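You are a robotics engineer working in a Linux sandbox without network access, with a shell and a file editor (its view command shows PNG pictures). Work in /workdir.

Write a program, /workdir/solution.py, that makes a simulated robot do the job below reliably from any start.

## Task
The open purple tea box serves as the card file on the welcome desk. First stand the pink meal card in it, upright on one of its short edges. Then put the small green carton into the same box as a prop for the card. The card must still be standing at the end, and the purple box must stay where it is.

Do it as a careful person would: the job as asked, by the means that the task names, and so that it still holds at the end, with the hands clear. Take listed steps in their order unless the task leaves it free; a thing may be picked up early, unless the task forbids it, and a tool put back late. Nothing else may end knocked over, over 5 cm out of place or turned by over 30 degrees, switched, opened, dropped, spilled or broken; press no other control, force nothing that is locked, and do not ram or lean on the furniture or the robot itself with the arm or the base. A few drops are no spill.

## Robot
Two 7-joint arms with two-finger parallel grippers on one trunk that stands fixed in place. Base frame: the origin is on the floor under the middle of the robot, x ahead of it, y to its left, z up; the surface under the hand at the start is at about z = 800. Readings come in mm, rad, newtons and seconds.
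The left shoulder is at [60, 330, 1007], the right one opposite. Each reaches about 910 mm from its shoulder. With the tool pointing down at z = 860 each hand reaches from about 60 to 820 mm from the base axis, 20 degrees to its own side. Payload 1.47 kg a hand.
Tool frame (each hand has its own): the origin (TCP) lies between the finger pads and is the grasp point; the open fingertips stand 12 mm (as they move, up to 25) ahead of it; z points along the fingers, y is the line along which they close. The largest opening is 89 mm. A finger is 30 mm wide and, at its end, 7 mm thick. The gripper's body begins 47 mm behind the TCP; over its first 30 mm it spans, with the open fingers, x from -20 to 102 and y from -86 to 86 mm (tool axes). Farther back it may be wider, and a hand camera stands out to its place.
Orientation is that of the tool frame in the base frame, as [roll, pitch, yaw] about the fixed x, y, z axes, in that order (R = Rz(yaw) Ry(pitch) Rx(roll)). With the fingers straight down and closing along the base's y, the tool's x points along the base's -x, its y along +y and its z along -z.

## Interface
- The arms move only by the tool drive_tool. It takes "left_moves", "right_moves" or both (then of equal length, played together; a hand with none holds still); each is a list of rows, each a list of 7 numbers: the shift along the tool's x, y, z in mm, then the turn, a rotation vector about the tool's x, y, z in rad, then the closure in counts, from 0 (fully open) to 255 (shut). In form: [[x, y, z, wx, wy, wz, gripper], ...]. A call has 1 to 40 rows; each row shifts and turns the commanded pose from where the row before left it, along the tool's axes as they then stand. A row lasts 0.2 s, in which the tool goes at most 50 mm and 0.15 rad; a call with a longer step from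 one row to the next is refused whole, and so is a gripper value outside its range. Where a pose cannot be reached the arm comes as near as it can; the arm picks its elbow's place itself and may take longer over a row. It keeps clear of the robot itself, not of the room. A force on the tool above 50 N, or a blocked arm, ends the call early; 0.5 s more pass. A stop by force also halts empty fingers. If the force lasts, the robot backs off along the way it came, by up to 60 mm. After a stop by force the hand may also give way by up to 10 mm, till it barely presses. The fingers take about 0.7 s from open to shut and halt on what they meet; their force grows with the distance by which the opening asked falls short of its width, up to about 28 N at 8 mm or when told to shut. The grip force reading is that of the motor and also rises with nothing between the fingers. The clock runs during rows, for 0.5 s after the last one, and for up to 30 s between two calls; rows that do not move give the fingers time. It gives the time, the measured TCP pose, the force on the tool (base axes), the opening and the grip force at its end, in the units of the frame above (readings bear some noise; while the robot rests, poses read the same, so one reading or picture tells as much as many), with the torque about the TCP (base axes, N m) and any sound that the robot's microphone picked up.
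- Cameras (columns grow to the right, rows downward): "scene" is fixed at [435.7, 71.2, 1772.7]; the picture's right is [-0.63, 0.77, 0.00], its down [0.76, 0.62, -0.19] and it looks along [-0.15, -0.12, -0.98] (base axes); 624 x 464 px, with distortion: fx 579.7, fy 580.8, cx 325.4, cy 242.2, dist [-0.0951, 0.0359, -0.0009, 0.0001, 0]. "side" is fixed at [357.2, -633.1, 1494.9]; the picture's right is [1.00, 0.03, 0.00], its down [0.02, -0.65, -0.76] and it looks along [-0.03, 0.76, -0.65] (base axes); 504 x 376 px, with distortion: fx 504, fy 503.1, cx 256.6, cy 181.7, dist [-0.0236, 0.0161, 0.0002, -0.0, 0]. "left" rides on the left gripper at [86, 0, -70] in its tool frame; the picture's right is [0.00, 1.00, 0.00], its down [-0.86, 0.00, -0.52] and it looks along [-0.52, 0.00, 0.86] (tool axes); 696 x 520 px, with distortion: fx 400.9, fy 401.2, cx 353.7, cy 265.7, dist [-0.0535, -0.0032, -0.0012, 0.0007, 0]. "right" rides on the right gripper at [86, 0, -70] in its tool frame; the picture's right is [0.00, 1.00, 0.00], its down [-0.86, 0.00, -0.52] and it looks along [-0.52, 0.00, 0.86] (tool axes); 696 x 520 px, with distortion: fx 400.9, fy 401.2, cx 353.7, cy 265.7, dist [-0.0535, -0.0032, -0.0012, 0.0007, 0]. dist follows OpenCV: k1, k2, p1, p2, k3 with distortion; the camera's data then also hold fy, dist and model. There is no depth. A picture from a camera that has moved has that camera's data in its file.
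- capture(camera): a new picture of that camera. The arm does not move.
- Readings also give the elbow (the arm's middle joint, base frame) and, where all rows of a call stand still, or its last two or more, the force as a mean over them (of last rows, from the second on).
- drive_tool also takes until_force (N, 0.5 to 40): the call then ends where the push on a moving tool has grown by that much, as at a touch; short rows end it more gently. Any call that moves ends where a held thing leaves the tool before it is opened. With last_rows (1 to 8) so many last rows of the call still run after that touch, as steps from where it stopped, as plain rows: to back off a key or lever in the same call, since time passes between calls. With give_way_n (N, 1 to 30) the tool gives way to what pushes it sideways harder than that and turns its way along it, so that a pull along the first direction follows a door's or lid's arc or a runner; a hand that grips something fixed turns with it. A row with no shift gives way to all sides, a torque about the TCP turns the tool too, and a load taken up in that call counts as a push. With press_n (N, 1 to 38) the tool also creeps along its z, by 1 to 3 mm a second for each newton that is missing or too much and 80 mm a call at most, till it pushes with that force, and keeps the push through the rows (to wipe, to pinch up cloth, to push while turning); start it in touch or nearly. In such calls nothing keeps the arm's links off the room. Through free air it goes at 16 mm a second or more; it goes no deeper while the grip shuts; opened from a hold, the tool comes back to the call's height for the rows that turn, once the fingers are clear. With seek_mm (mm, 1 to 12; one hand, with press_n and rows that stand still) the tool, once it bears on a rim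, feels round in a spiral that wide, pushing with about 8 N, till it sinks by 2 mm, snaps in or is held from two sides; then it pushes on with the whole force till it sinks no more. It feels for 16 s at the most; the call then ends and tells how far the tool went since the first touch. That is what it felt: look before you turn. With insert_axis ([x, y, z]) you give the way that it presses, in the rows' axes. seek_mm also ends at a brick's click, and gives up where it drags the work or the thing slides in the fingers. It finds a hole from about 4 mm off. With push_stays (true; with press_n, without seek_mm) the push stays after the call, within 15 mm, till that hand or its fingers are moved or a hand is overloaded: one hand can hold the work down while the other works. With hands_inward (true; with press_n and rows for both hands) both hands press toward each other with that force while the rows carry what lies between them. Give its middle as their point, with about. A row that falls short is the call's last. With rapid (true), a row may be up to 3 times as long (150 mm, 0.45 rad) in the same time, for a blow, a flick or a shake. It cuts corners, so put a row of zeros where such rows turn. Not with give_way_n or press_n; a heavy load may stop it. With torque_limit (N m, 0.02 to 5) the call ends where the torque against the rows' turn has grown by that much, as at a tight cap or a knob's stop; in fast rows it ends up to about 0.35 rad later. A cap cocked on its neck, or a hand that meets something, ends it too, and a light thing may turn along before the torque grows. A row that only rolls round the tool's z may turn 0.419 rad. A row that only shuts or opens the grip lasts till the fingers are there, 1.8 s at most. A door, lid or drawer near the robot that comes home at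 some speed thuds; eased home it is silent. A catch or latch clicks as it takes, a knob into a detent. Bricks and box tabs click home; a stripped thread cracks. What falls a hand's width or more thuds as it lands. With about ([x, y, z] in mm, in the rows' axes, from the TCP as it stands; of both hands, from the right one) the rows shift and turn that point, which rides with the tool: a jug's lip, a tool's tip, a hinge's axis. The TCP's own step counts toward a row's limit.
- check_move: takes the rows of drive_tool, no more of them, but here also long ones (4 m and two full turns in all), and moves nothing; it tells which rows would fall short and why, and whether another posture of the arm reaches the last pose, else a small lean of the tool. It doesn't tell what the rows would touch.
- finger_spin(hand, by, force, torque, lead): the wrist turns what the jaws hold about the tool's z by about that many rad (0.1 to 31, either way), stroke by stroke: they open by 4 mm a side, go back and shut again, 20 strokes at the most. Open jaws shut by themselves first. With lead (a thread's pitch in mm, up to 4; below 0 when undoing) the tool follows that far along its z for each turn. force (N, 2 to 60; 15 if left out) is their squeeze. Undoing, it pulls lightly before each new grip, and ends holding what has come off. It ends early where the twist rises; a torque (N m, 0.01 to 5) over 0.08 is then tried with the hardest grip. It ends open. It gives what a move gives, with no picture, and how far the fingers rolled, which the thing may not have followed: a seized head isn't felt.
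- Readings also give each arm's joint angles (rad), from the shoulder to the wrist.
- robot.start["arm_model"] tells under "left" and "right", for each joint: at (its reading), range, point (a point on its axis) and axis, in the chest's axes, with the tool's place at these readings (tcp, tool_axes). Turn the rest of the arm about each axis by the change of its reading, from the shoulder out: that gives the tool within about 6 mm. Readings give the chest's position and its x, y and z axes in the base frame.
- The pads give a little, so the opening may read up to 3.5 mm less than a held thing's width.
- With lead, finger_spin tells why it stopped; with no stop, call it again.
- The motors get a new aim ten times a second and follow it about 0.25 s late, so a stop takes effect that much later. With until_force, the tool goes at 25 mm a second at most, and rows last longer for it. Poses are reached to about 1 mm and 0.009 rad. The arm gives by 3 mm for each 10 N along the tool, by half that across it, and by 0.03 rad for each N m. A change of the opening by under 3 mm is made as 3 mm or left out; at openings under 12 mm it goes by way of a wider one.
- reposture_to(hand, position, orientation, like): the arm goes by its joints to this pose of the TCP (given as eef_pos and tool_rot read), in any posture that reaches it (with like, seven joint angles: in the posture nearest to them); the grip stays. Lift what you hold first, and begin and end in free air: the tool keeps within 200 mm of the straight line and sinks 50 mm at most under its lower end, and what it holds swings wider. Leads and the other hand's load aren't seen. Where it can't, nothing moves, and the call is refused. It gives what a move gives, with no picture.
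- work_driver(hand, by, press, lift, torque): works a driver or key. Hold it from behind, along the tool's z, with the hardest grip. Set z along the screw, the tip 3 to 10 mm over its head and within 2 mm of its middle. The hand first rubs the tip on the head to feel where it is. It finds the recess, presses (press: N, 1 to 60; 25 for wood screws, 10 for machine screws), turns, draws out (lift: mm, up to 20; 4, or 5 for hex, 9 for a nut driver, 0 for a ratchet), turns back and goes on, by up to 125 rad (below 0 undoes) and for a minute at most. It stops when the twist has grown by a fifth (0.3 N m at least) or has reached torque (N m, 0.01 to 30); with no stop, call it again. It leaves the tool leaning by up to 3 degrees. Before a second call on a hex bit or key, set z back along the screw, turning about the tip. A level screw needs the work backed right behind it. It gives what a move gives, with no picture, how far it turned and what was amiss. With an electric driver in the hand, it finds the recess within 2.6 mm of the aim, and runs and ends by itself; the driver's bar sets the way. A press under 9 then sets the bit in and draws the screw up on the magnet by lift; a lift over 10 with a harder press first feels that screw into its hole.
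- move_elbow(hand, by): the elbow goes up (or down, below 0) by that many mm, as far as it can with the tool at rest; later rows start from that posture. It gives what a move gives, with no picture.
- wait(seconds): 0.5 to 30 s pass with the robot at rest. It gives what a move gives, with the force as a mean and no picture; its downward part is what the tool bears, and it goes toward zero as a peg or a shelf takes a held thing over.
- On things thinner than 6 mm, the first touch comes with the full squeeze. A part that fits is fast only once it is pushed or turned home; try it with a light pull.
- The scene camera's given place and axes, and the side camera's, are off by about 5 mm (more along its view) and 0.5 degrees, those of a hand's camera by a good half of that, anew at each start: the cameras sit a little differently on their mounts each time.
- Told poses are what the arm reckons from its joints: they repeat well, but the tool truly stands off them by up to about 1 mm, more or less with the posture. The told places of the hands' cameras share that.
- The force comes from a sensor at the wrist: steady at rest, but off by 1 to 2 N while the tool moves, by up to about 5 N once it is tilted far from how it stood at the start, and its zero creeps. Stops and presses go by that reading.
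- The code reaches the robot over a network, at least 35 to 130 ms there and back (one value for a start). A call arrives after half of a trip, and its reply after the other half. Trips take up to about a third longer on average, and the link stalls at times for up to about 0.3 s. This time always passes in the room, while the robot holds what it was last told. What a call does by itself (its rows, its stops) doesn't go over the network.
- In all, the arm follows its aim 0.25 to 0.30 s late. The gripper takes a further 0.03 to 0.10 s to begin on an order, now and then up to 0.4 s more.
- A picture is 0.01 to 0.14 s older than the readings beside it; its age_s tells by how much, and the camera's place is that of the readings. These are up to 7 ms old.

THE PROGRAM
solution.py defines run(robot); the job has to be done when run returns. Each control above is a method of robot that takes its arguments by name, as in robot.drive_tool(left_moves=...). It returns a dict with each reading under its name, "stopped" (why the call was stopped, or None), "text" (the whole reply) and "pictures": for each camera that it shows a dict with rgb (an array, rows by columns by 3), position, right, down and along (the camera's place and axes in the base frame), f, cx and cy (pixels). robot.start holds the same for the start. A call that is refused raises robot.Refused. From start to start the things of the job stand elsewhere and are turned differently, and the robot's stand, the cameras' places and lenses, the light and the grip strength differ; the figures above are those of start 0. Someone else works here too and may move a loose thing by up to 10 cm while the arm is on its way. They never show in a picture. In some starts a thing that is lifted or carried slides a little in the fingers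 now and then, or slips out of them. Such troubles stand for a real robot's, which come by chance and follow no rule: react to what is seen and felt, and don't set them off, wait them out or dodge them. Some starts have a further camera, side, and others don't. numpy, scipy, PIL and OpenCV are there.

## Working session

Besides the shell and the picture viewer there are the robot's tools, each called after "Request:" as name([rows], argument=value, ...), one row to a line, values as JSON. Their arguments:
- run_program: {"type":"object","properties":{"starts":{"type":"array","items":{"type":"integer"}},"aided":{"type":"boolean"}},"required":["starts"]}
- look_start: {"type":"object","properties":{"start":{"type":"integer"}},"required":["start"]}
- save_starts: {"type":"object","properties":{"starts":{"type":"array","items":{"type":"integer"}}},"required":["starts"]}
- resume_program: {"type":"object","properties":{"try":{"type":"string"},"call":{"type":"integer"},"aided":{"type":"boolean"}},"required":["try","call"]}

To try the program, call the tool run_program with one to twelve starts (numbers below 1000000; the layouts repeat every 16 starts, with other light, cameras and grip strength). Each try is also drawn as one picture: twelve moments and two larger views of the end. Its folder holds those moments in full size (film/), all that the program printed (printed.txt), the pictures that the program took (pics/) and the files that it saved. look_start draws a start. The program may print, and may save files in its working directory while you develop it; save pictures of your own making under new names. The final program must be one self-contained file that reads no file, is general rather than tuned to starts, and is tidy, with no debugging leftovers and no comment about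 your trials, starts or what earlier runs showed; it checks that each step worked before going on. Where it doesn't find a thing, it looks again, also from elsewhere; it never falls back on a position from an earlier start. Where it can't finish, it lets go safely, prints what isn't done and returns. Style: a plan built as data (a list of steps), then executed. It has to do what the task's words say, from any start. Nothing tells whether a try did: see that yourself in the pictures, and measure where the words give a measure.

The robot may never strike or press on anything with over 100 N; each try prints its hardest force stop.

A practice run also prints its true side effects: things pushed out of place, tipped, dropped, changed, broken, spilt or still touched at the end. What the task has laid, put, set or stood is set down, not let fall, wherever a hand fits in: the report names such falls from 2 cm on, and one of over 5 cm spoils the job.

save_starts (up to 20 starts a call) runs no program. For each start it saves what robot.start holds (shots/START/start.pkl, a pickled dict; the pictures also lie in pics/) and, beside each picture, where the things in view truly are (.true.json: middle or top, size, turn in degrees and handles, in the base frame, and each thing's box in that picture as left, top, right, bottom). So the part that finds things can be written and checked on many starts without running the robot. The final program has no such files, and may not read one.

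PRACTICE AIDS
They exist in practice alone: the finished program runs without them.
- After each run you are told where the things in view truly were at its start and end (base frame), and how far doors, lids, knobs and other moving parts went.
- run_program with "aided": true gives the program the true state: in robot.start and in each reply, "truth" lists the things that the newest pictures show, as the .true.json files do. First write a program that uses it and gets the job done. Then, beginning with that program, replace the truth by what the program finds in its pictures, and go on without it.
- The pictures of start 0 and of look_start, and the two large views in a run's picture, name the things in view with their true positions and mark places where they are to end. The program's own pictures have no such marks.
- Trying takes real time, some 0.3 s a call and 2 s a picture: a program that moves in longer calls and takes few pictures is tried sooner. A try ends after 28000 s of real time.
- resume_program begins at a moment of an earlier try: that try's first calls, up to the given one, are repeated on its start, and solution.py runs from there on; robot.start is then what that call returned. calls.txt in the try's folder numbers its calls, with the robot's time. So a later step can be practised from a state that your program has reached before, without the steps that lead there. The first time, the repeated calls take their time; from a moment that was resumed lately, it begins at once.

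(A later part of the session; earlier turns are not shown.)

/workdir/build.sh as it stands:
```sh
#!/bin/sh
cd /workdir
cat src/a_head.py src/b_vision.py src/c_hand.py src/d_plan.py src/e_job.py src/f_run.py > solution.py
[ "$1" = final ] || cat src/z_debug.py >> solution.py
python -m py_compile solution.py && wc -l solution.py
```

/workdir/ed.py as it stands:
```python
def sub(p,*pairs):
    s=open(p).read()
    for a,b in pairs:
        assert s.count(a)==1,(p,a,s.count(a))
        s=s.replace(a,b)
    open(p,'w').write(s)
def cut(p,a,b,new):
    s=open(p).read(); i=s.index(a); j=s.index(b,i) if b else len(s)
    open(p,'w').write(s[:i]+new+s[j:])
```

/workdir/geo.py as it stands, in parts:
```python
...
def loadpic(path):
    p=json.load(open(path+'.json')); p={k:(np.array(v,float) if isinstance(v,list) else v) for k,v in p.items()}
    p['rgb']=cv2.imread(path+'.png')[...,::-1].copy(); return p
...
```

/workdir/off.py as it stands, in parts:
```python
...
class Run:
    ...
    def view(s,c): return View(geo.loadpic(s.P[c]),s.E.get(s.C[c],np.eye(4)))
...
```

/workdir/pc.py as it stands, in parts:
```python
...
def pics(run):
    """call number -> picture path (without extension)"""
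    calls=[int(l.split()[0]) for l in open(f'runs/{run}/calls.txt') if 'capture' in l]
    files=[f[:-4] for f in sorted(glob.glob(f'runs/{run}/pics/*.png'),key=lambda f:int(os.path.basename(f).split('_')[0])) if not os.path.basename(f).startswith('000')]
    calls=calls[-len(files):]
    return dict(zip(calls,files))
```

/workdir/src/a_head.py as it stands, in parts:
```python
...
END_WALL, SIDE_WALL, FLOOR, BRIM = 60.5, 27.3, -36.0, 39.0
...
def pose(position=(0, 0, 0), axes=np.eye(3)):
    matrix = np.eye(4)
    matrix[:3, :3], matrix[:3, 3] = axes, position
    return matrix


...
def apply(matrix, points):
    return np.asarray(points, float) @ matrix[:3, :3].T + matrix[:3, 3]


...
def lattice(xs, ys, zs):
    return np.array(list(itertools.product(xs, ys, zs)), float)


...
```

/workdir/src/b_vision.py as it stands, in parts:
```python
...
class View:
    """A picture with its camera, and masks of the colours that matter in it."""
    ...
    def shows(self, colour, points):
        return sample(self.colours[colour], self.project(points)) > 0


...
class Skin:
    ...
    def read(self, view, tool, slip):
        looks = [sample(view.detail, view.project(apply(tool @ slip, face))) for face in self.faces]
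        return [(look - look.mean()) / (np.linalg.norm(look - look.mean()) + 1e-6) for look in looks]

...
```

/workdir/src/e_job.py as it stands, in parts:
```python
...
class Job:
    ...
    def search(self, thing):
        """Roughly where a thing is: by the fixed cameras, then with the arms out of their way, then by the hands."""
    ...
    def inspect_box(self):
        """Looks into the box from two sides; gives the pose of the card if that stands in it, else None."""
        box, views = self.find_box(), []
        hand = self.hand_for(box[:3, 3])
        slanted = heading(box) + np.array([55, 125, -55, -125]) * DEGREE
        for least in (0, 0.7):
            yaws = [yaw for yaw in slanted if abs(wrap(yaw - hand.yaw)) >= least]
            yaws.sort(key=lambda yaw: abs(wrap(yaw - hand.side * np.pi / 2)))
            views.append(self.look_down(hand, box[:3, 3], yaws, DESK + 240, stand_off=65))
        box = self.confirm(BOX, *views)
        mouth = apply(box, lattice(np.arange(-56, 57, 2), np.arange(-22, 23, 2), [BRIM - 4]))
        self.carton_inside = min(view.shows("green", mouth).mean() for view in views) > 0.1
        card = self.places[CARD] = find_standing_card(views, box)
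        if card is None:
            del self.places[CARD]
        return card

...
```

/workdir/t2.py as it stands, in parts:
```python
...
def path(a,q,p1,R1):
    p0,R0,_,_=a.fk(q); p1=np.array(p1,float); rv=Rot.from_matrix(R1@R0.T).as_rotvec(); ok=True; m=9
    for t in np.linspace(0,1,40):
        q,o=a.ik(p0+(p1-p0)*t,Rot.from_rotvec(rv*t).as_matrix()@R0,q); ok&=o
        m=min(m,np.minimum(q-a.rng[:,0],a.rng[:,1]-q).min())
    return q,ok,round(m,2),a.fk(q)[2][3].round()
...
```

View /workdir/pics/m.png

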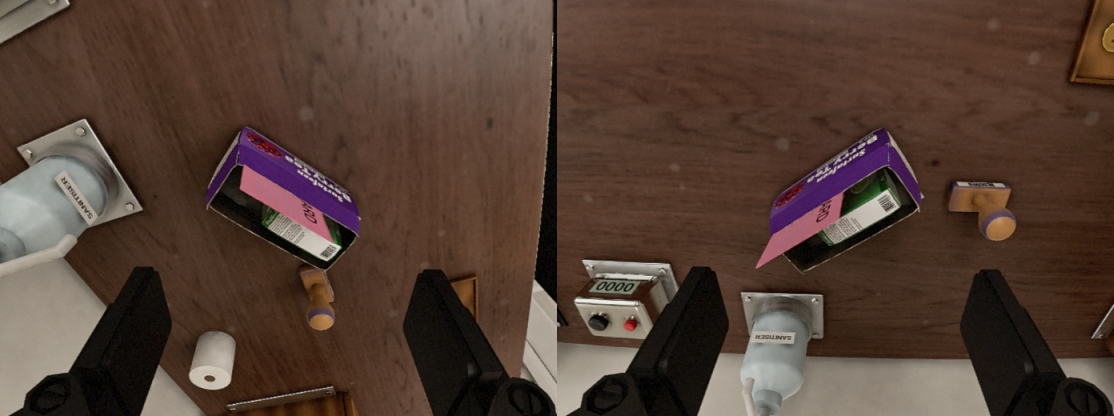

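```bash
cd /workdir && cat > t11.py <<'EOF'
from off import *
import glob,os
for run in sorted(os.path.basename(p) for p in glob.glob('runs/02[1-9]_*')+glob.glob('runs/03*')):
    try: P=pc.pics(run); L=open(f'runs/{run}/debug.txt').read().split('\n')
    except Exception as e: continue
    seen=[]; n=0
    for i,l in enumerate(L):
        m=re.match(r"\s+(\d+) capture \{'camera': '(left|right)'",l)
        if m: seen.append(int(m[1]))
        m=re.match(r"  confirm box \[(.*?)\] \[(.*?)\]",l)
        if m: box=pose(np.fromstring(m[1],sep=' '),Rotation.from_euler('xyz',np.fromstring(m[2],sep=' '),degrees=True).as_matrix())
        if l.startswith('  inspect_box') and n<3:
            n+=1
            m=re.search(r"carton TRUE \[(.*?)\]",l); t=np.fromstring(m[1],sep=',') if m else None
            ins=None if t is None else bool(np.linalg.norm((t-box[:3,3])[:2])<40)
            vs=[View(geo.loadpic(P[c])) for c in seen[-2:]]
            mouth=apply(box,lattice(np.arange(-56,57,2),np.arange(-22,23,2),[BRIM-4]))
            print(run,seen[-1],ins,t is not None and int(t[2]),[round(float(v.shows('green',mouth).mean()),3) for v in vs])
EOF
python t11.py | sort -k3,3 -k4,4 | awk '{printf "%s | ", $0; if (NR%2==0) print ""}'
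```

```text
034_start7 230 False 812 [0.0, 0.0] | 021_start1 160 False 836 [0.0, 0.0] | 
021_start2 160 False 836 [0.0, 0.0] | 021_start2 202 False 836 [0.0, 0.0] | 
021_start4 159 False 836 [0.0, 0.0] | 021_start4 192 False 836 [0.0, 0.0] | 
021_start4 227 False 836 [0.0, 0.0] | 021_start5 198 False 836 [0.0, 0.0] | 
021_start5 226 False 836 [0.0, 0.0] | 027_start6 159 False 836 [0.0, 0.0] | 
027_start7 196 False 836 [0.0, 0.0] | 027_start8 160 False 836 [0.0, 0.0] | 
027_start9 203 False 836 [0.0, 0.0] | 030_start8 154 False 836 [0.0, 0.0] | 
030_start8 233 False 836 [0.0, 0.0] | 030_start8 267 False 836 [0.0, 0.0] | 
032_start6 161 False 836 [0.0, 0.0] | 032_start6 335 False 836 [0.0, 0.0] | 
033_start6 163 False 836 [0.0, 0.0] | 033_start6 209 False 836 [0.0, 0.0] | 
028_start6 265 False 844 [0.0, 0.0] | 028_start6 271 False 844 [0.0, 0.0] | 
028_start6 310 False 844 [0.0, 0.0] | 029_start6 277 False 844 [0.0, 0.0] | 
029_start6 306 False 844 [0.0, 0.0] | 029_start6 325 False 844 [0.0, 0.0] | 
034_start7 287 False 844 [0.0, 0.0] | 034_start7 308 False 844 [0.0, 0.0] | 
035_start7 293 False 844 [0.0, 0.0] | 031_start8 240 None False [0.0, 0.0] | 
031_start8 338 None False [0.0, 0.0] | 031_start8 473 None False [0.0, 0.0] | 
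021_start1 207 True 839 [0.264, 0.294] | 021_start2 246 True 839 [0.384, 0.13] | 
021_start5 268 True 839 [0.345, 0.23] | 027_start6 203 True 839 [0.254, 0.22] | 
027_start7 238 True 839 [0.316, 0.228] | 027_start8 200 True 839 [0.307, 0.194] | 
027_start9 247 True 839 [0.263, 0.317] | 032_start6 379 True 839 [0.266, 0.231] | 
033_start6 253 True 839 [0.292, 0.236] | 035_start7 335 True 847 [0.059, 0.123] | 
035_start7 341 True 847 [0.06, 0.125] | 
```

```bash
cd /workdir && cat > /tmp/e.py <<'EOF'
import sys; sys.path.insert(0,'/workdir')
from ed import sub, cut
sub('src/e_job.py',
('''min(view.shows("green", mouth).mean() for view in views) > 0.1''','''np.mean([view.shows("green", mouth) for view in views]) > 0.03'''))
EOF
python /tmp/e.py && ./build.sh && awk 'length>120{print FILENAME": "FNR}' src/[a-f]*.py
```

```text
1620 solution.py
```

Request:
run_program(starts=[16,19,26,27,28,29,30,31])

```text
start 16: the program ran to its end; ended at 215 s after 204 calls; force stops 0; side effects: none; picture: runs/036_start16/film.png
truly, at the start (base frame, mm): meal card middle [316.0, 28.0, 801.0], turned -72.0 degrees; tea box top [531.0, 0.0, 803.0], turned 35.0 degrees; stock cube box middle [459.0, -173.0, 836.0], turned -44.0 degrees; tea box middle [531.0, 0.0, 839.0], turned 35.0 degrees; rubber stamp middle [492.0, 180.0, 839.0], turned -90.0 degrees; sanitiser pump middle [714.0, 40.0, 964.0], slid to -0.0 (shut 0.0, open 13.0); ticket tray middle [312.0, -380.0, 810.0], turned -90.0 degrees; coin middle [370.0, 350.0, 805.0], turned 90.0 degrees; sanitiser bottle middle [730.0, 40.0, 869.0], turned -90.0 degrees
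truly, at the end (base frame, mm): meal card middle [532.0, 30.0, 866.0], turned -55.0 degrees; stock cube box middle [519.0, -9.0, 839.0], turned 35.0 degrees; tea box middle [531.0, 0.0, 839.0], turned 35.0 degrees; ticket tray middle [312.0, -380.0, 810.0], turned -90.0 degrees; coin middle [370.0, 350.0, 805.0], turned 90.0 degrees; coin middle [370.0, 400.0, 805.0], turned 90.0 degrees; coin dish middle [370.0, 400.0, 804.0], turned -90.0 degrees; coin middle [370.0, 450.0, 805.0], turned 90.0 degrees; rubber stamp middle [492.0, 180.0, 839.0], turned -90.0 degrees; meal ticket printer lid middle [716.0, -380.0, 892.0], turned to -0.0 degrees (shut 0.0, open 100.0)
truly, parts that move: sanitiser pump slides from 0 (shut) to 13 (open) mm: -0 at the start, -0 to -0 on the way, -0 at the end; meal ticket printer lid turns from 0 (shut) to 100 (open) degrees: -0 at the start, -0 to -0 on the way, -0 at the end; guest counter reset button slides from 0 (shut) to 4 (open) mm: -0 at the start, -0 to -0 on the way, -0 at the end; top welcome desk drawer slides from 0 (shut) to 468 (open) mm: 0 at the start, 0 to 0 on the way, 0 at the end; guest counter count button slides from 0 (shut) to 4 (open) mm: -0 at the start, -0 to -0 on the way, -0 at the end; right welcome desk door turns from 0 (shut) to 108 (open) degrees: 0 at the start, 0 to 0 on the way, 0 at the end; meal ticket printer print button slides from 0 (shut) to 4 (open) mm: -0 at the start, -0 to -0 on the way, -0 at the end
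The card stands in the box, and the carton props it.

start 19: the program ran to its end; ended at 252 s after 241 calls; force stops 0; side effects: none; picture: runs/036_start19/film.png
truly, at the start (base frame, mm): meal card middle [376.0, 58.0, 801.0], turned 26.0 degrees; tea box top [562.0, 28.0, 803.0], turned -94.0 degrees; stock cube box middle [494.0, -159.0, 836.0], turned 36.0 degrees; tea box middle [562.0, 28.0, 839.0], turned -94.0 degrees; rubber stamp middle [580.0, 251.0, 839.0], turned -90.0 degrees; ticket tray middle [400.0, -309.0, 810.0], turned -90.0 degrees; coin middle [420.0, 450.0, 805.0], turned 90.0 degrees; sanitiser pump middle [764.0, 140.0, 964.0], slid to -0.0 (shut 0.0, open 13.0); coin middle [420.0, 500.0, 805.0], turned 90.0 degrees; coin dish middle [420.0, 500.0, 804.0], turned -90.0 degrees; meal ticket printer print button middle [678.0, -305.0, 888.0], slid to -0.0 (shut 0.0, open 4.0); sanitiser bottle middle [780.0, 140.0, 869.0], turned -90.0 degrees; coin middle [420.0, 550.0, 805.0], turned 90.0 degrees
truly, at the end (base frame, mm): meal card middle [536.0, 10.0, 866.0], turned -4.0 degrees; tea box top [562.0, 28.0, 803.0], turned -94.0 degrees; stock cube box middle [565.0, 40.0, 839.0], turned -94.0 degrees; tea box middle [562.0, 28.0, 839.0], turned -94.0 degrees; ticket tray middle [400.0, -309.0, 810.0], turned -90.0 degrees; coin middle [420.0, 450.0, 805.0], turned 90.0 degrees; coin middle [420.0, 500.0, 805.0], turned 90.0 degrees; coin dish middle [420.0, 500.0, 804.0], turned -90.0 degrees; rubber stamp middle [580.0, 251.0, 839.0], turned -90.0 degrees; meal ticket printer print button middle [678.0, -305.0, 888.0], slid to -0.0 (shut 0.0, open 4.0)
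truly, parts that move: sanitiser pump slides from 0 (shut) to 13 (open) mm: -0 at the start, -0 to -0 on the way, -0 at the end; meal ticket printer print button slides from 0 (shut) to 4 (open) mm: -0 at the start, -0 to -0 on the way, -0 at the end; guest counter reset button slides from 0 (shut) to 4 (open) mm: -0 at the start, -0 to -0 on the way, -0 at the end; guest counter count button slides from 0 (shut) to 4 (open) mm: -0 at the start, -0 to -0 on the way, -0 at the end; top welcome desk drawer slides from 0 (shut) to 468 (open) mm: 0 at the start, 0 to 0 on the way, 0 at the end; meal ticket printer lid turns from 0 (shut) to 100 (open) degrees: -0 at the start, -0 to -0 on the way, -0 at the end
pick up the carton: the carton has slipped out of the left hand
The card stands in the box, and the carton props it.

start 26: the program ran to its end; ended at 233 s after 206 calls; force stops 0; side effects: none; picture: runs/036_start26/film.png
truly, at the start (base frame, mm): meal card middle [353.0, -3.0, 801.0], turned -134.0 degrees; tea box top [533.0, -140.0, 803.0], turned -82.0 degrees; stock cube box middle [441.0, -191.0, 836.0], turned -75.0 degrees; tea box middle [533.0, -140.0, 839.0], turned -82.0 degrees; rubber stamp middle [580.0, 97.0, 839.0], turned -90.0 degrees; ticket tray middle [400.0, -463.0, 810.0], turned -90.0 degrees; sanitiser pump middle [764.0, 40.0, 964.0], slid to -0.0 (shut 0.0, open 13.0); coin middle [420.0, 350.0, 805.0], turned 90.0 degrees; meal ticket printer print button middle [678.0, -405.0, 888.0], slid to -0.0 (shut 0.0, open 4.0); sanitiser bottle middle [780.0, 40.0, 869.0], turned -90.0 degrees; guest counter reset button middle [740.0, -136.0, 863.0], slid to -0.0 (shut 0.0, open 4.0); coin dish middle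 [420.0, 400.0, 804.0], turned -90.0 degrees
truly, at the end (base frame, mm): meal card middle [511.0, -164.0, 866.0], turned -171.0 degrees; tea box top [533.0, -140.0, 803.0], turned -81.0 degrees; stock cube box middle [528.0, -127.0, 839.0], turned -82.0 degrees; tea box middle [533.0, -140.0, 839.0], turned -81.0 degrees; coin middle [420.0, 350.0, 805.0], turned 90.0 degrees; coin middle [420.0, 400.0, 805.0], turned 90.0 degrees; coin dish middle [420.0, 400.0, 804.0], turned -90.0 degrees; ticket tray middle [400.0, -463.0, 810.0], turned -90.0 degrees; meal ticket printer print button middle [678.0, -405.0, 888.0], slid to -0.0 (shut 0.0, open 4.0)
truly, parts that move: sanitiser pump slides from 0 (shut) to 13 (open) mm: -0 at the start, -0 to -0 on the way, -0 at the end; meal ticket printer print button slides from 0 (shut) to 4 (open) mm: -0 at the start, -0 to -0 on the way, -0 at the end; guest counter reset button slides from 0 (shut) to 4 (open) mm: -0 at the start, -0 to -0 on the way, -0 at the end; top welcome desk drawer slides from 0 (shut) to 468 (open) mm: 0 at the start, 0 to 0 on the way, 0 at the end; guest counter count button slides from 0 (shut) to 4 (open) mm: -0 at the start, -0 to -0 on the way, -0 at the end; meal ticket printer lid turns from 0 (shut) to 100 (open) degrees: -0 at the start, -0 to -0 on the way, -0 at the end
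The card stands in the box, and the carton props it.

start 27: the program ran to its end; ended at 267 s after 222 calls; force stops 0; side effects: none; picture: runs/036_start27/film.png
truly, at the start (base frame, mm): meal card middle [370.0, 223.0, 801.0], turned -152.0 degrees; tea box top [606.0, 31.0, 803.0], turned -104.0 degrees; stock cube box middle [493.0, -21.0, 836.0], turned 71.0 degrees; tea box middle [606.0, 31.0, 839.0], turned -104.0 degrees; rubber stamp middle [580.0, 295.0, 839.0], turned -90.0 degrees; coin middle [420.0, 400.0, 805.0], turned 90.0 degrees; ticket tray middle [400.0, -265.0, 810.0], turned -90.0 degrees; coin middle [420.0, 450.0, 805.0], turned 90.0 degrees; coin dish middle [420.0, 450.0, 804.0], turned -90.0 degrees; coin middle [420.0, 500.0, 805.0], turned 90.0 degrees; sanitiser pump middle [764.0, 90.0, 964.0], slid to -0.0 (shut 0.0, open 13.0); guest counter count button middle [740.0, -128.0, 863.0], slid to -0.0 (shut 0.0, open 4.0); guest counter reset button middle [740.0, -86.0, 863.0], slid to -0.0 (shut 0.0, open 4.0); meal ticket printer print button middle [678.0, -355.0, 888.0], slid to -0.0 (shut 0.0, open 4.0)
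truly, at the end (base frame, mm): meal card middle [578.0, 22.0, 866.0], turned 166.0 degrees; stock cube box middle [608.0, 49.0, 839.0], turned 76.0 degrees; tea box middle [606.0, 31.0, 839.0], turned -104.0 degrees; coin middle [420.0, 400.0, 805.0], turned 90.0 degrees; ticket tray middle [400.0, -265.0, 810.0], turned -90.0 degrees; coin middle [420.0, 450.0, 805.0], turned 90.0 degrees; coin dish middle [420.0, 450.0, 804.0], turned -90.0 degrees; coin middle [420.0, 500.0, 805.0], turned 90.0 degrees; rubber stamp middle [580.0, 295.0, 839.0], turned -90.0 degrees; meal ticket printer print button middle [678.0, -355.0, 888.0], slid to -0.0 (shut 0.0, open 4.0)
truly, parts that move: sanitiser pump slides from 0 (shut) to 13 (open) mm: -0 at the start, -0 to -0 on the way, -0 at the end; guest counter count button slides from 0 (shut) to 4 (open) mm: -0 at the start, -0 to -0 on the way, -0 at the end; guest counter reset button slides from 0 (shut) to 4 (open) mm: -0 at the start, -0 to -0 on the way, -0 at the end; meal ticket printer print button slides from 0 (shut) to 4 (open) mm: -0 at the start, -0 to -0 on the way, -0 at the end; top welcome desk drawer slides from 0 (shut) to 468 (open) mm: 0 at the start, 0 to 0 on the way, 0 at the end; meal ticket printer lid turns from 0 (shut) to 100 (open) degrees: -0 at the start, -0 to -0 on the way, -0 at the end
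stand the card in the box: the card did not come down on the box's floor
pick up the carton: the carton has slipped out of the left hand
The card stands in the box, and the carton props it.

start 28: the program ran to its end; ended at 410 s after 383 calls; force stops 0; side effects: none; picture: runs/036_start28/film.png
truly, at the start (base frame, mm): meal card middle [455.0, 135.0, 801.0], turned -64.0 degrees; stock cube box middle [519.0, -241.0, 836.0], turned 141.0 degrees; tea box middle [567.0, -85.0, 839.0], turned -104.0 degrees; rubber stamp middle [580.0, 147.0, 839.0], turned -90.0 degrees; ticket tray middle [400.0, -413.0, 810.0], turned -90.0 degrees; coin middle [420.0, 350.0, 805.0], turned 90.0 degrees; sanitiser pump middle [764.0, 40.0, 964.0], slid to -0.0 (shut 0.0, open 13.0)
truly, at the end (base frame, mm): meal card middle [537.0, -97.0, 866.0], turned -14.0 degrees; stock cube box middle [568.0, -66.0, 847.0], turned 122.0 degrees; tea box middle [566.0, -85.0, 839.0], turned -104.0 degrees; coin middle [420.0, 350.0, 805.0], turned 90.0 degrees; ticket tray middle [400.0, -413.0, 810.0], turned -90.0 degrees; coin middle [420.0, 400.0, 805.0], turned 90.0 degrees; coin dish middle [420.0, 400.0, 804.0], turned -90.0 degrees; coin middle [420.0, 450.0, 805.0], turned 90.0 degrees; meal ticket printer print button middle [678.0, -405.0, 888.0], slid to -0.0 (shut 0.0, open 4.0); rubber stamp middle [580.0, 147.0, 839.0], turned -90.0 degrees
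truly, parts that move: sanitiser pump slides from 0 (shut) to 13 (open) mm: -0 at the start, -0 to -0 on the way, -0 at the end; meal ticket printer print button slides from 0 (shut) to 4 (open) mm: -0 at the start, -0 to -0 on the way, -0 at the end; top welcome desk drawer slides from 0 (shut) to 468 (open) mm: 0 at the start, 0 to 0 on the way, 0 at the end; guest counter reset button slides from 0 (shut) to 4 (open) mm: -0 at the start, -0 to -0 on the way, -0 at the end; guest counter count button slides from 0 (shut) to 4 (open) mm: -0 at the start, -0 to -0 on the way, -0 at the end; meal ticket printer lid turns from 0 (shut) to 100 (open) degrees: -0 at the start, -0 to -0 on the way, -0 at the end; middle welcome desk drawer slides from 0 (shut) to 468 (open) mm: 0 at the start, 0 to 0 on the way, 0 at the end; right welcome desk door turns from 0 (shut) to 108 (open) degrees: 0 at the start, 0 to 0 on the way, 0 at the end
pick up the carton: the carton has slipped out of the right hand
pick up the carton: the fingers met something on their way round the carton
pick up the carton: the carton has slipped out of the right hand
put the carton in the box: the carton has shifted too far in the fingers
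The card stands in the box, and the carton props it.

start 29: the program ran to its end; ended at 54 s after 93 calls; force stops 0; side effects: none; picture: runs/036_start29/film.png
truly, at the start (base frame, mm): meal card middle [374.0, 254.0, 801.0], turned 85.0 degrees; tea box top [569.0, 114.0, 803.0], turned -178.0 degrees; stock cube box middle [487.0, -5.0, 836.0], turned -123.0 degrees; tea box middle [569.0, 114.0, 839.0], turned -178.0 degrees; ticket tray middle [350.0, -235.0, 810.0], turned -90.0 degrees; sanitiser pump middle [714.0, 90.0, 964.0], slid to -0.0 (shut 0.0, open 13.0); guest counter reset button middle [690.0, -86.0, 863.0], slid to -0.0 (shut 0.0, open 4.0); guest counter count button middle [690.0, -128.0, 863.0], slid to -0.0 (shut 0.0, open 4.0); coin middle [370.0, 400.0, 805.0], turned 90.0 degrees; rubber stamp middle [530.0, 325.0, 839.0], turned -90.0 degrees; coin middle [370.0, 450.0, 805.0], turned 90.0 degrees; coin dish middle [370.0, 450.0, 804.0], turned -90.0 degrees; sanitiser bottle middle [730.0, 90.0, 869.0], turned -90.0 degrees; coin middle [370.0, 500.0, 805.0], turned 90.0 degrees
truly, at the end (base frame, mm): meal card middle [374.0, 254.0, 801.0], turned 85.0 degrees; tea box top [569.0, 114.0, 803.0], turned -178.0 degrees; stock cube box middle [487.0, -5.0, 836.0], turned -123.0 degrees; tea box middle [569.0, 114.0, 839.0], turned -178.0 degrees; coin middle [370.0, 400.0, 805.0], turned 90.0 degrees; coin middle [370.0, 450.0, 805.0], turned 90.0 degrees; coin dish middle [370.0, 450.0, 804.0], turned -90.0 degrees; ticket tray middle [350.0, -235.0, 810.0], turned -90.0 degrees; coin middle [370.0, 500.0, 805.0], turned 90.0 degrees; rubber stamp middle [530.0, 325.0, 839.0], turned -90.0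 degrees; meal ticket printer print button middle [628.0, -355.0, 888.0], slid to -0.0 (shut 0.0, open 4.0)
truly, parts that move: sanitiser pump slides from 0 (shut) to 13 (open) mm: -0 at the start, -0 to -0 on the way, -0 at the end; guest counter reset button slides from 0 (shut) to 4 (open) mm: -0 at the start, -0 to -0 on the way, -0 at the end; guest counter count button slides from 0 (shut) to 4 (open) mm: -0 at the start, -0 to -0 on the way, -0 at the end; meal ticket printer print button slides from 0 (shut) to 4 (open) mm: -0 at the start, -0 to -0 on the way, -0 at the end; meal ticket printer lid turns from 0 (shut) to 100 (open) degrees: -0 at the start, -0 to -0 on the way, -0 at the end; top welcome desk drawer slides from 0 (shut) to 468 (open) mm: 0 at the start, 0 to 0 on the way, 0 at the end
calibrate the right camera: the right hand cannot get to [364. 271. 960.]
calibrate the right camera: the right hand cannot get to [ 364.  272. 1005.]
calibrate the right camera: the right hand cannot get to [ 367.  270. 1005.]
calibrate the right camera: the right hand cannot get to [ 367.  269. 1005.]
calibrate the right camera: the right hand cannot get to [367. 269. 960.]
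calibrate the right camera: the right hand cannot get to [363. 271. 960.]
calibrate the right camera: the right hand cannot get to [364. 271. 960.]
calibrate the right camera: the right hand cannot get to [364. 271. 960.]
Not done: calibrate the right camera; find the carton; calibrate the left camera; find the desk's edge; find the box; bring the card within grasp; pick up the card; stand the card in the box; check the card; pick up the carton; put the carton in the box; check the result; take the hands away

start 30: the program ran to its end; ended at 235 s after 216 calls; force stops 1, the hardest at 50 N; side effects: none; picture: runs/036_start30/film.png
truly, at the start (base frame, mm): meal card middle [402.0, 138.0, 801.0], turned -51.0 degrees; tea box top [556.0, -48.0, 803.0], turned 63.0 degrees; stock cube box middle [417.0, -201.0, 836.0], turned -66.0 degrees; tea box middle [556.0, -48.0, 839.0], turned 63.0 degrees; rubber stamp middle [530.0, 193.0, 839.0], turned -90.0 degrees; sanitiser pump middle [714.0, 90.0, 964.0], slid to -0.0 (shut 0.0, open 13.0); ticket tray middle [350.0, -367.0, 810.0], turned -90.0 degrees; coin middle [370.0, 400.0, 805.0], turned 90.0 degrees; meal ticket printer print button middle [628.0, -355.0, 888.0], slid to -0.0 (shut 0.0, open 4.0); guest counter count button middle [690.0, -128.0, 863.0], slid to -0.0 (shut 0.0, open 4.0); guest counter reset button middle [690.0, -86.0, 863.0], slid to -0.0 (shut 0.0, open 4.0); sanitiser bottle middle [730.0, 90.0, 869.0], turned -90.0 degrees
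truly, at the end (base frame, mm): meal card middle [542.0, -22.0, 866.0], turned -27.0 degrees; tea box top [556.0, -48.0, 803.0], turned 63.0 degrees; stock cube box middle [545.0, -63.0, 839.0], turned 63.0 degrees; tea box middle [556.0, -48.0, 839.0], turned 63.0 degrees; ticket tray middle [350.0, -367.0, 810.0], turned -90.0 degrees; coin middle [370.0, 400.0, 805.0], turned 90.0 degrees; coin middle [370.0, 450.0, 805.0], turned 90.0 degrees; coin dish middle [370.0, 450.0, 804.0], turned -90.0 degrees; coin middle [370.0, 500.0, 805.0], turned 90.0 degrees; meal ticket printer print button middle [628.0, -355.0, 888.0], slid to -0.0 (shut 0.0, open 4.0); rubber stamp middle [530.0, 193.0, 839.0], turned -90.0 degrees
truly, parts that move: sanitiser pump slides from 0 (shut) to 13 (open) mm: -0 at the start, -0 to -0 on the way, -0 at the end; meal ticket printer print button slides from 0 (shut) to 4 (open) mm: -0 at the start, -0 to -0 on the way, -0 at the end; guest counter count button slides from 0 (shut) to 4 (open) mm: -0 at the start, -0 to -0 on the way, -0 at the end; guest counter reset button slides from 0 (shut) to 4 (open) mm: -0 at the start, -0 to -0 on the way, -0 at the end; meal ticket printer lid turns from 0 (shut) to 100 (open) degrees: -0 at the start, -0 to -0 on the way, -0 at the end; top welcome desk drawer slides from 0 (shut) to 468 (open) mm: 0 at the start, 0 to 0 on the way, 0 at the end
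The card stands in the box, and the carton props it.

start 31: the program ran to its end; ended at 720 s after 653 calls; force stops 0; side effects: stamp was pushed out of place; picture: runs/036_start31/film.png
truly, at the start (base frame, mm): meal card middle [330.0, -22.0, 801.0], turned 40.0 degrees; stock cube box middle [366.0, -145.0, 836.0], turned 107.0 degrees; tea box middle [578.0, -70.0, 839.0], turned -75.0 degrees; rubber stamp middle [530.0, 134.0, 839.0], turned -90.0 degrees; sanitiser pump middle [714.0, 90.0, 964.0], slid to -0.0 (shut 0.0, open 13.0); meal ticket printer print button middle [628.0, -355.0, 888.0], slid to -0.0 (shut 0.0, open 4.0); ticket tray middle [350.0, -426.0, 810.0], turned -90.0 degrees
truly, at the end (base frame, mm): meal card middle [559.0, -97.0, 866.0], turned 15.0 degrees; stock cube box middle [571.0, -59.0, 839.0], turned 106.0 degrees; tea box middle [578.0, -70.0, 839.0], turned -75.0 degrees; coin middle [370.0, 400.0, 805.0], turned 90.0 degrees; ticket tray middle [350.0, -426.0, 810.0], turned -90.0 degrees; coin middle [370.0, 450.0, 805.0], turned 90.0 degrees; coin dish middle [370.0, 450.0, 804.0], turned -90.0 degrees; coin middle [370.0, 500.0, 805.0], turned 90.0 degrees; rubber stamp middle [457.0, 164.0, 839.0], turned -124.0 degrees; meal ticket printer print button middle [628.0, -355.0, 888.0], slid to -0.0 (shut 0.0, open 4.0); meal ticket printer lid middle [716.0, -330.0, 892.0], turned to -0.0 degrees (shut 0.0, open 100.0)
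truly, parts that move: sanitiser pump slides from 0 (shut) to 13 (open) mm: -0 at the start, -0 to -0 on the way, -0 at the end; meal ticket printer print button slides from 0 (shut) to 4 (open) mm: -0 at the start, -0 to -0 on the way, -0 at the end; meal ticket printer lid turns from 0 (shut) to 100 (open) degrees: -0 at the start, -0 to -0 on the way, -0 at the end; guest counter reset button slides from 0 (shut) to 4 (open) mm: -0 at the start, -0 to -0 on the way, -0 at the end; guest counter count button slides from 0 (shut) to 4 (open) mm: -0 at the start, -0 to -0 on the way, -0 at the end; top welcome desk drawer slides from 0 (shut) to 468 (open) mm: 0 at the start, 0 to 0 on the way, 0 at the end
stand the card in the box: the card has slipped out of the left hand
pick up the card: the left hand cannot get to [188.  38. 887.]
pick up the card: the left hand cannot get to [191.  60. 887.]
pick up the card: the left hand cannot get to [190.  86. 887.]
pick up the card: the left hand cannot get to [190. 110. 887.]
stand the card in the box: the card has slipped out of the left hand
pick up the carton: the carton has slipped out of the left hand
The card stands in the box, and the carton props it.
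```

```bash
cd /workdir && head -32 runs/036_start29/debug.txt | cut -c1-420; echo; grep -v "capture\|      fit" runs/036_start31/debug.txt | grep -v "^    [0-9]* [lr] " | sed -n 10,110p | cut -c1-260
```

```text
STEP clear the view call 0 real 0
    2 l 7  t 2.1 [330.0, 359.8, 1119.8] w 88.7 F [-0.3, 0.0, 0.2] el 1222 
    4 r 9  t 5.4 [330.3, -359.7, 1120.0] w 88.7 F [0.0, -0.1, 0.2] el 1264 
    5 capture {'camera': 'scene'}
    6 capture {'camera': 'side'}
STEP calibrate the right camera call 6 real 14
    7 capture {'camera': 'scene'}
    8 capture {'camera': 'side'}
  search card [371.7 255.  801. ] (2.3s)
    10 r 16  t 11.0 [359.5, 262.8, 1025.2] w 88.7 F [0.1, -0.1, -0.2] el 1155 
    11 capture {'camera': 'right'}
    13 r 3  t 12.4 [358.8, 261.3, 1010.9] w 88.7 F [-0.2, -0.4, 0.0] el 1173 
    14 capture {'camera': 'right'}
    16 r 7  t 14.7 [364.2, 270.5, 1005.3] w 88.7 F [-0.1, -0.3, 0.2] el 1151 
    17 r 1  t 15.5 [364.8, 270.2, 1006.1] w 88.7 F [-0.1, -0.5, 0.1] el 1151 
    18 check right hand would fall short: row 1, 2 (row 1: the arm would meet the other arm; short by 17.0 mm and 0.0 rad; no clear posture reaches the last pose from here; it does with the tool turned by [0.209, 0.157, 0.0] rad about the base axes)
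TROUBLE the right hand cannot get to [364. 271. 960.]
STEP calibrate the right camera call 18 real 39
    19 capture {'camera': 'scene'}
    20 capture {'camera': 'side'}
  search card [371.9 255.  801. ] (1.9s)
    22 r 4  t 17.6 [358.6, 262.7, 1024.8] w 88.7 F [0.0, -0.1, 0.0] el 1155 
    23 capture {'camera': 'right'}
    25 r 3  t 19.2 [357.9, 262.7, 1009.8] w 88.7 F [-0.2, 0.2, -0.2] el 1168 
    26 capture {'camera': 'right'}
    27 check right hand would fall short: row 7 (row 7: the arm would meet the other arm; short by 1.0 mm and 0.105 rad; no clear posture reaches the last pose from here; it does with the tool turned by [0.262, -0.052, 0.0] rad about the base axes)
TROUBLE the right hand cannot get to [ 364.  272. 1005.]
STEP calibrate the right camera call 27 real 52
    28 capture {'camera': 'scene'}
    29 capture {'camera': 'side'}
  search card [368.7 246.3 801. ] (1.8s)
    31 r 2  t 20.7 [353.2, 246.6, 1024.8] w 88.7 F [0.1, -0.1, 0.3] el 1194 

STEP find the box call 61 real 124
  search box [572.7 -74.2 839. ] (2.2s)
  locate box [581.8 -68.1 839. ] [  0.    0.  105.4]  (29.4s)
  confirm box [582.8 -68.6 839. ] [  0.    0.  105.1]  (0.0s)
STEP bring the card within grasp call 74 real 163
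  best_seat left [20.8  0.  -1.   0. ] (0.8s)
  best_seat right [20.8  0.  -1.   0. ] (0.7s)
  locate card [330.1 -22.3 801. ] [ 0.  0. 40.]  (17.6s)
  confirm card [330.8 -22.  801. ] [ 0.  0. 40.]  (0.0s)
  slide_card left 25.0 [343.1 -22.3 827.3] [180.   0. 180.] way [-65.6 122.3   0. ] swing 0 cost 1.9 (61.3s)
  locate card [265.1  93.  801. ] [ 0.   0.  41.7]  (17.5s)
STEP pick up the card call 104 real 272
  confirm card [266.9  93.8 801. ] [ 0.   0.  41.5]  (0.0s)
STEP stand the card in the box call 124 real 336
  best_seat left [-0.8  0.  -1.   0. ] (0.7s)
TROUBLE the card has slipped out of the left hand
STEP bring the card within grasp call 126 real 355
  confirm box [578.6 -69.2 839. ] [  0.    0.  -74.6]  (0.0s)
  inspect_box None inside False  carton  (40.1s)
  best_seat left [ 8.2  0.  -1.   0. ] (0.9s)
  best_seat right [ 8.2  0.  -1.   0. ] (0.8s)
  search card [544.3  80.6 801. ] (6.4s)
  locate card [525.6  73.7 836.5] [  0.1  35.8 -93.3]  (37.4s)
  confirm card [525.6  73.7 836.5] [  1.5  35.8 -93.3]  (0.0s)
  slide_card left 25.0 [507.7  40.7 850.5] [180.   0. -90.] way [-59.6  -6.6   0. ] swing 0 cost 1.8 (31.3s)
  locate card [501.6  86.8 810.5] [ -0.5  -9.5 101.4]  (22.4s)
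  confirm card [501.3  86.9 810.6] [ -0.5  -9.5 101.5]  (0.0s)
  slide_card left 25.0 [494.1  43.1 832.7] [180.   0. -90.] way [-56.9 -18.9   0. ] swing 0 cost 2.1 (37.2s)
  locate card [443.3  77.3 810.9] [ -4.7  -6.  126.6]  (18.3s)
  confirm card [442.6  76.8 810.9] [ -4.6  -6.  126.4]  (0.0s)
  slide_card left 25.0 [455.3  34.4 833.8] [180.   0. 180.] way [ -1.4 -60.    0. ] swing 0 cost 1.4 (44.5s)
  locate card [439.9  73.7 808.8] [  6.3   5.3 -51.3]  (26.4s)
  confirm card [439.5  73.6 808.8] [  6.3   5.3 -51.4]  (0.0s)
  slide_card left 25.0 [453.6  31.2 832. ] [180.   0. 180.] way [-11.9 -58.8   0. ] swing 0 cost 1.4 (36.6s)
  locate card [432.1  31.2 801. ] [  0.    0.  -50.6]  (16.9s)
  confirm card [432.   31.3 801. ] [  0.    0.  -50.6]  (0.0s)
  slide_card left 88.8 [432.1  31.2 814.5] [-180.     0.  -140.6] way [-104.6   49.     0. ] swing 85 cost 1.8 (52.1s)
  locate card [332.2  90.  801. ] [ 0.   0.  37.3]  (15.2s)
  confirm card [331.5  90.6 801. ] [ 0.   0.  37.3]  (0.0s)
  slide_card left 25.0 [345.2  90.  827.3] [180.   0. 180.] way [-67.7  10.1   0. ] swing 0 cost 1.5 (33.1s)
  locate card [264.6  97.1 801. ] [ 0.   0.  37.6]  (14.9s)
STEP pick up the card call 272 real 824
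    277 check left hand would fall short: row 6, 7, 8, 9, 10, 11, 12, 13, 14, 15 (row 6: the arm would meet the other arm; short by 8.0 mm and 0.122 rad; no clear posture reaches the last pose from here; it does with the tool turned by [-0.279, 0.244, -0.367] 
TROUBLE the left hand cannot get to [188.  38. 887.]
STEP bring the card within grasp call 279 real 835
  best_seat left [ 0.4  0.  -1.   0. ] (0.9s)
  best_seat right [-0.1  0.  -1.   0. ] (0.8s)
  locate card [264.9  96.9 801. ] [ 0.   0.  37.6]  (16.0s)
  confirm card [264.6  97.3 801. ] [ 0.   0.  37.7]  (0.0s)
  slide_card left 25.0 [277.9  97.  827.3] [180.   0. 180.] way [-0.5 28.1  0. ] swing 0 cost 1.2 (30.2s)
  locate card [267.2 119.9 801. ] [ 0.   0.  37.9]  (16.6s)
STEP pick up the card call 307 real 904
    312 check left hand would fall short: row 6, 7, 8, 9, 10, 11, 12, 13, 14, 15 (row 6: the arm would meet the other arm; short by 4.0 mm and 0.052 rad; no clear posture reaches the last pose from here; it does with the tool turned by [-0.157, 0.209, 0.0] rad
TROUBLE the left hand cannot get to [191.  60. 887.]
STEP bring the card within grasp call 314 real 914
  best_seat left [ 0.4  0.  -1.   0. ] (0.8s)
  best_seat right [-0.1  0.  -1.   0. ] (0.7s)
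  locate card [267.4 119.9 801. ] [ 0.   0.  37.9]  (13.4s)
  confirm card [267. 120. 801.] [ 0.  0. 38.]  (0.0s)
  slide_card left 25.0 [280.4 119.9 827.3] [180.   0. 180.] way [-3.  30.2  0. ] swing 0 cost 1.2 (35.1s)
  locate card [265.6 146.6 801. ] [   0.     0.  -141.6]  (17.1s)
STEP pick up the card call 342 real 986
    347 check left hand would fall short: row 7, 8, 9, 10, 11, 12, 13, 14, 15 (row 7: the arm would meet the other arm; short by 8.0 mm and 0.122 rad; no clear posture reaches the last pose from here; it does with the tool turned by [-0.14, 0.122, -0.175] rad 
TROUBLE the left hand cannot get to [190.  86. 887.]
STEP bring the card within grasp call 349 real 997
  best_seat left [ 0.4  0.  -1.   0. ] (0.9s)
  best_seat right [-0.  0. -1.  0.] (0.8s)
  locate card [265.4 146.5 801. ] [ 0.   0.  38.3]  (15.8s)
  confirm card [265.5 146.6 801. ] [ 0.   0.  38.4]  (0.0s)
  slide_card left 25.0 [278.4 146.5 827.3] [180.   0. 180.] way [-1.1 28.6  0. ] swing 0 cost 1.2 (30.4s)
  locate card [265.7 170.7 801. ] [ 0.   0.  38.4]  (17.0s)
STEP pick up the card call 377 real 1067
    382 check left hand would fall short: row 9, 10, 11, 12, 13, 14, 15 (row 9: the arm would meet the other arm; short by 7.0 mm and 0.105 rad; no clear posture reaches the last pose from here; it does with the tool turned by [-0.157, 0.209, 0.0] rad about th
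TROUBLE the left hand cannot get to [190. 110. 887.]
STEP bring the card within grasp call 384 real 1077
  best_seat left [ 0.4  0.  -1.   0. ] (0.9s)
  best_seat right [-0.  0. -1.  0.] (0.8s)
  locate card [265.7 170.8 801. ] [ 0.   0.  38.3]  (14.7s)
  confirm card [266.2 170.  801. ] [ 0.   0.  38.5]  (0.0s)
  slide_card left 25.0 [278.7 170.8 827.3] [180.   0. 180.] way [-1.5 29.2  0. ] swing 0 cost 1.2 (33.4s)
  locate card [265.6 196.4 801. ] [ 0.  0. 39.]  (17.1s)
STEP pick up the card call 412 real 1149
  confirm card [267.2 196.4 801. ] [ 0.   0.  38.9]  (0.0s)
STEP stand the card in the box call 432 real 1207
  best_seat left [ 0.5  0.  -1.   0. ] (0.9s)
TROUBLE the card has slipped out of the left hand
STEP bring the card within grasp call 434 real 1224
  confirm box [578.4 -70.4 839. ] [  0.    0.  -74.8]  (0.0s)
  inspect_box None inside False  carton  (46.1s)
  best_seat left [14.6  0.  -1.   0. ] (0.9s)
  best_seat right [18.6  0.   1.   0. ] (0.7s)
  search card [488.6   6.8 801. ] (5.3s)
  locate card [485.6   7.  801. ] [ 0.  0. 99.]  (16.5s)
  confirm card [485.5   6.  801. ] [ 0.   0.  98.9]  (0.0s)
  slide_card right 25.0 [498.6   7.1 827.3] [180.   0. 135.] way [-103.    73.3    0. ] swing 0 cost 9.4 (45.7s)
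  locate card [387.3  83.1 801. ] [ 0.   0.  99.3]  (15.8s)
  confirm card [387.7  83.4 801. ] [ 0.   0.  99.4]  (0.0s)
  slide_card right 88.8 [387.3  83.1 814.5] [-180.     0.  -170.7] way [-60.   67.1   0. ] swing -65 cost 2.6 (43.3s)
  locate card [328.1 141.2 801. ] [ 0.   0.  44.9]  (13.4s)
  confirm card [327.9 141.7 801. ] [ 0.   0.  44.9]  (0.0s)
  slide_card left 88.8 [328.1 141.2 814.5] [180.    0.  -45.1] way [-0.9 44.   0. ] swing -11 cost 1.3 (43.4s)
```

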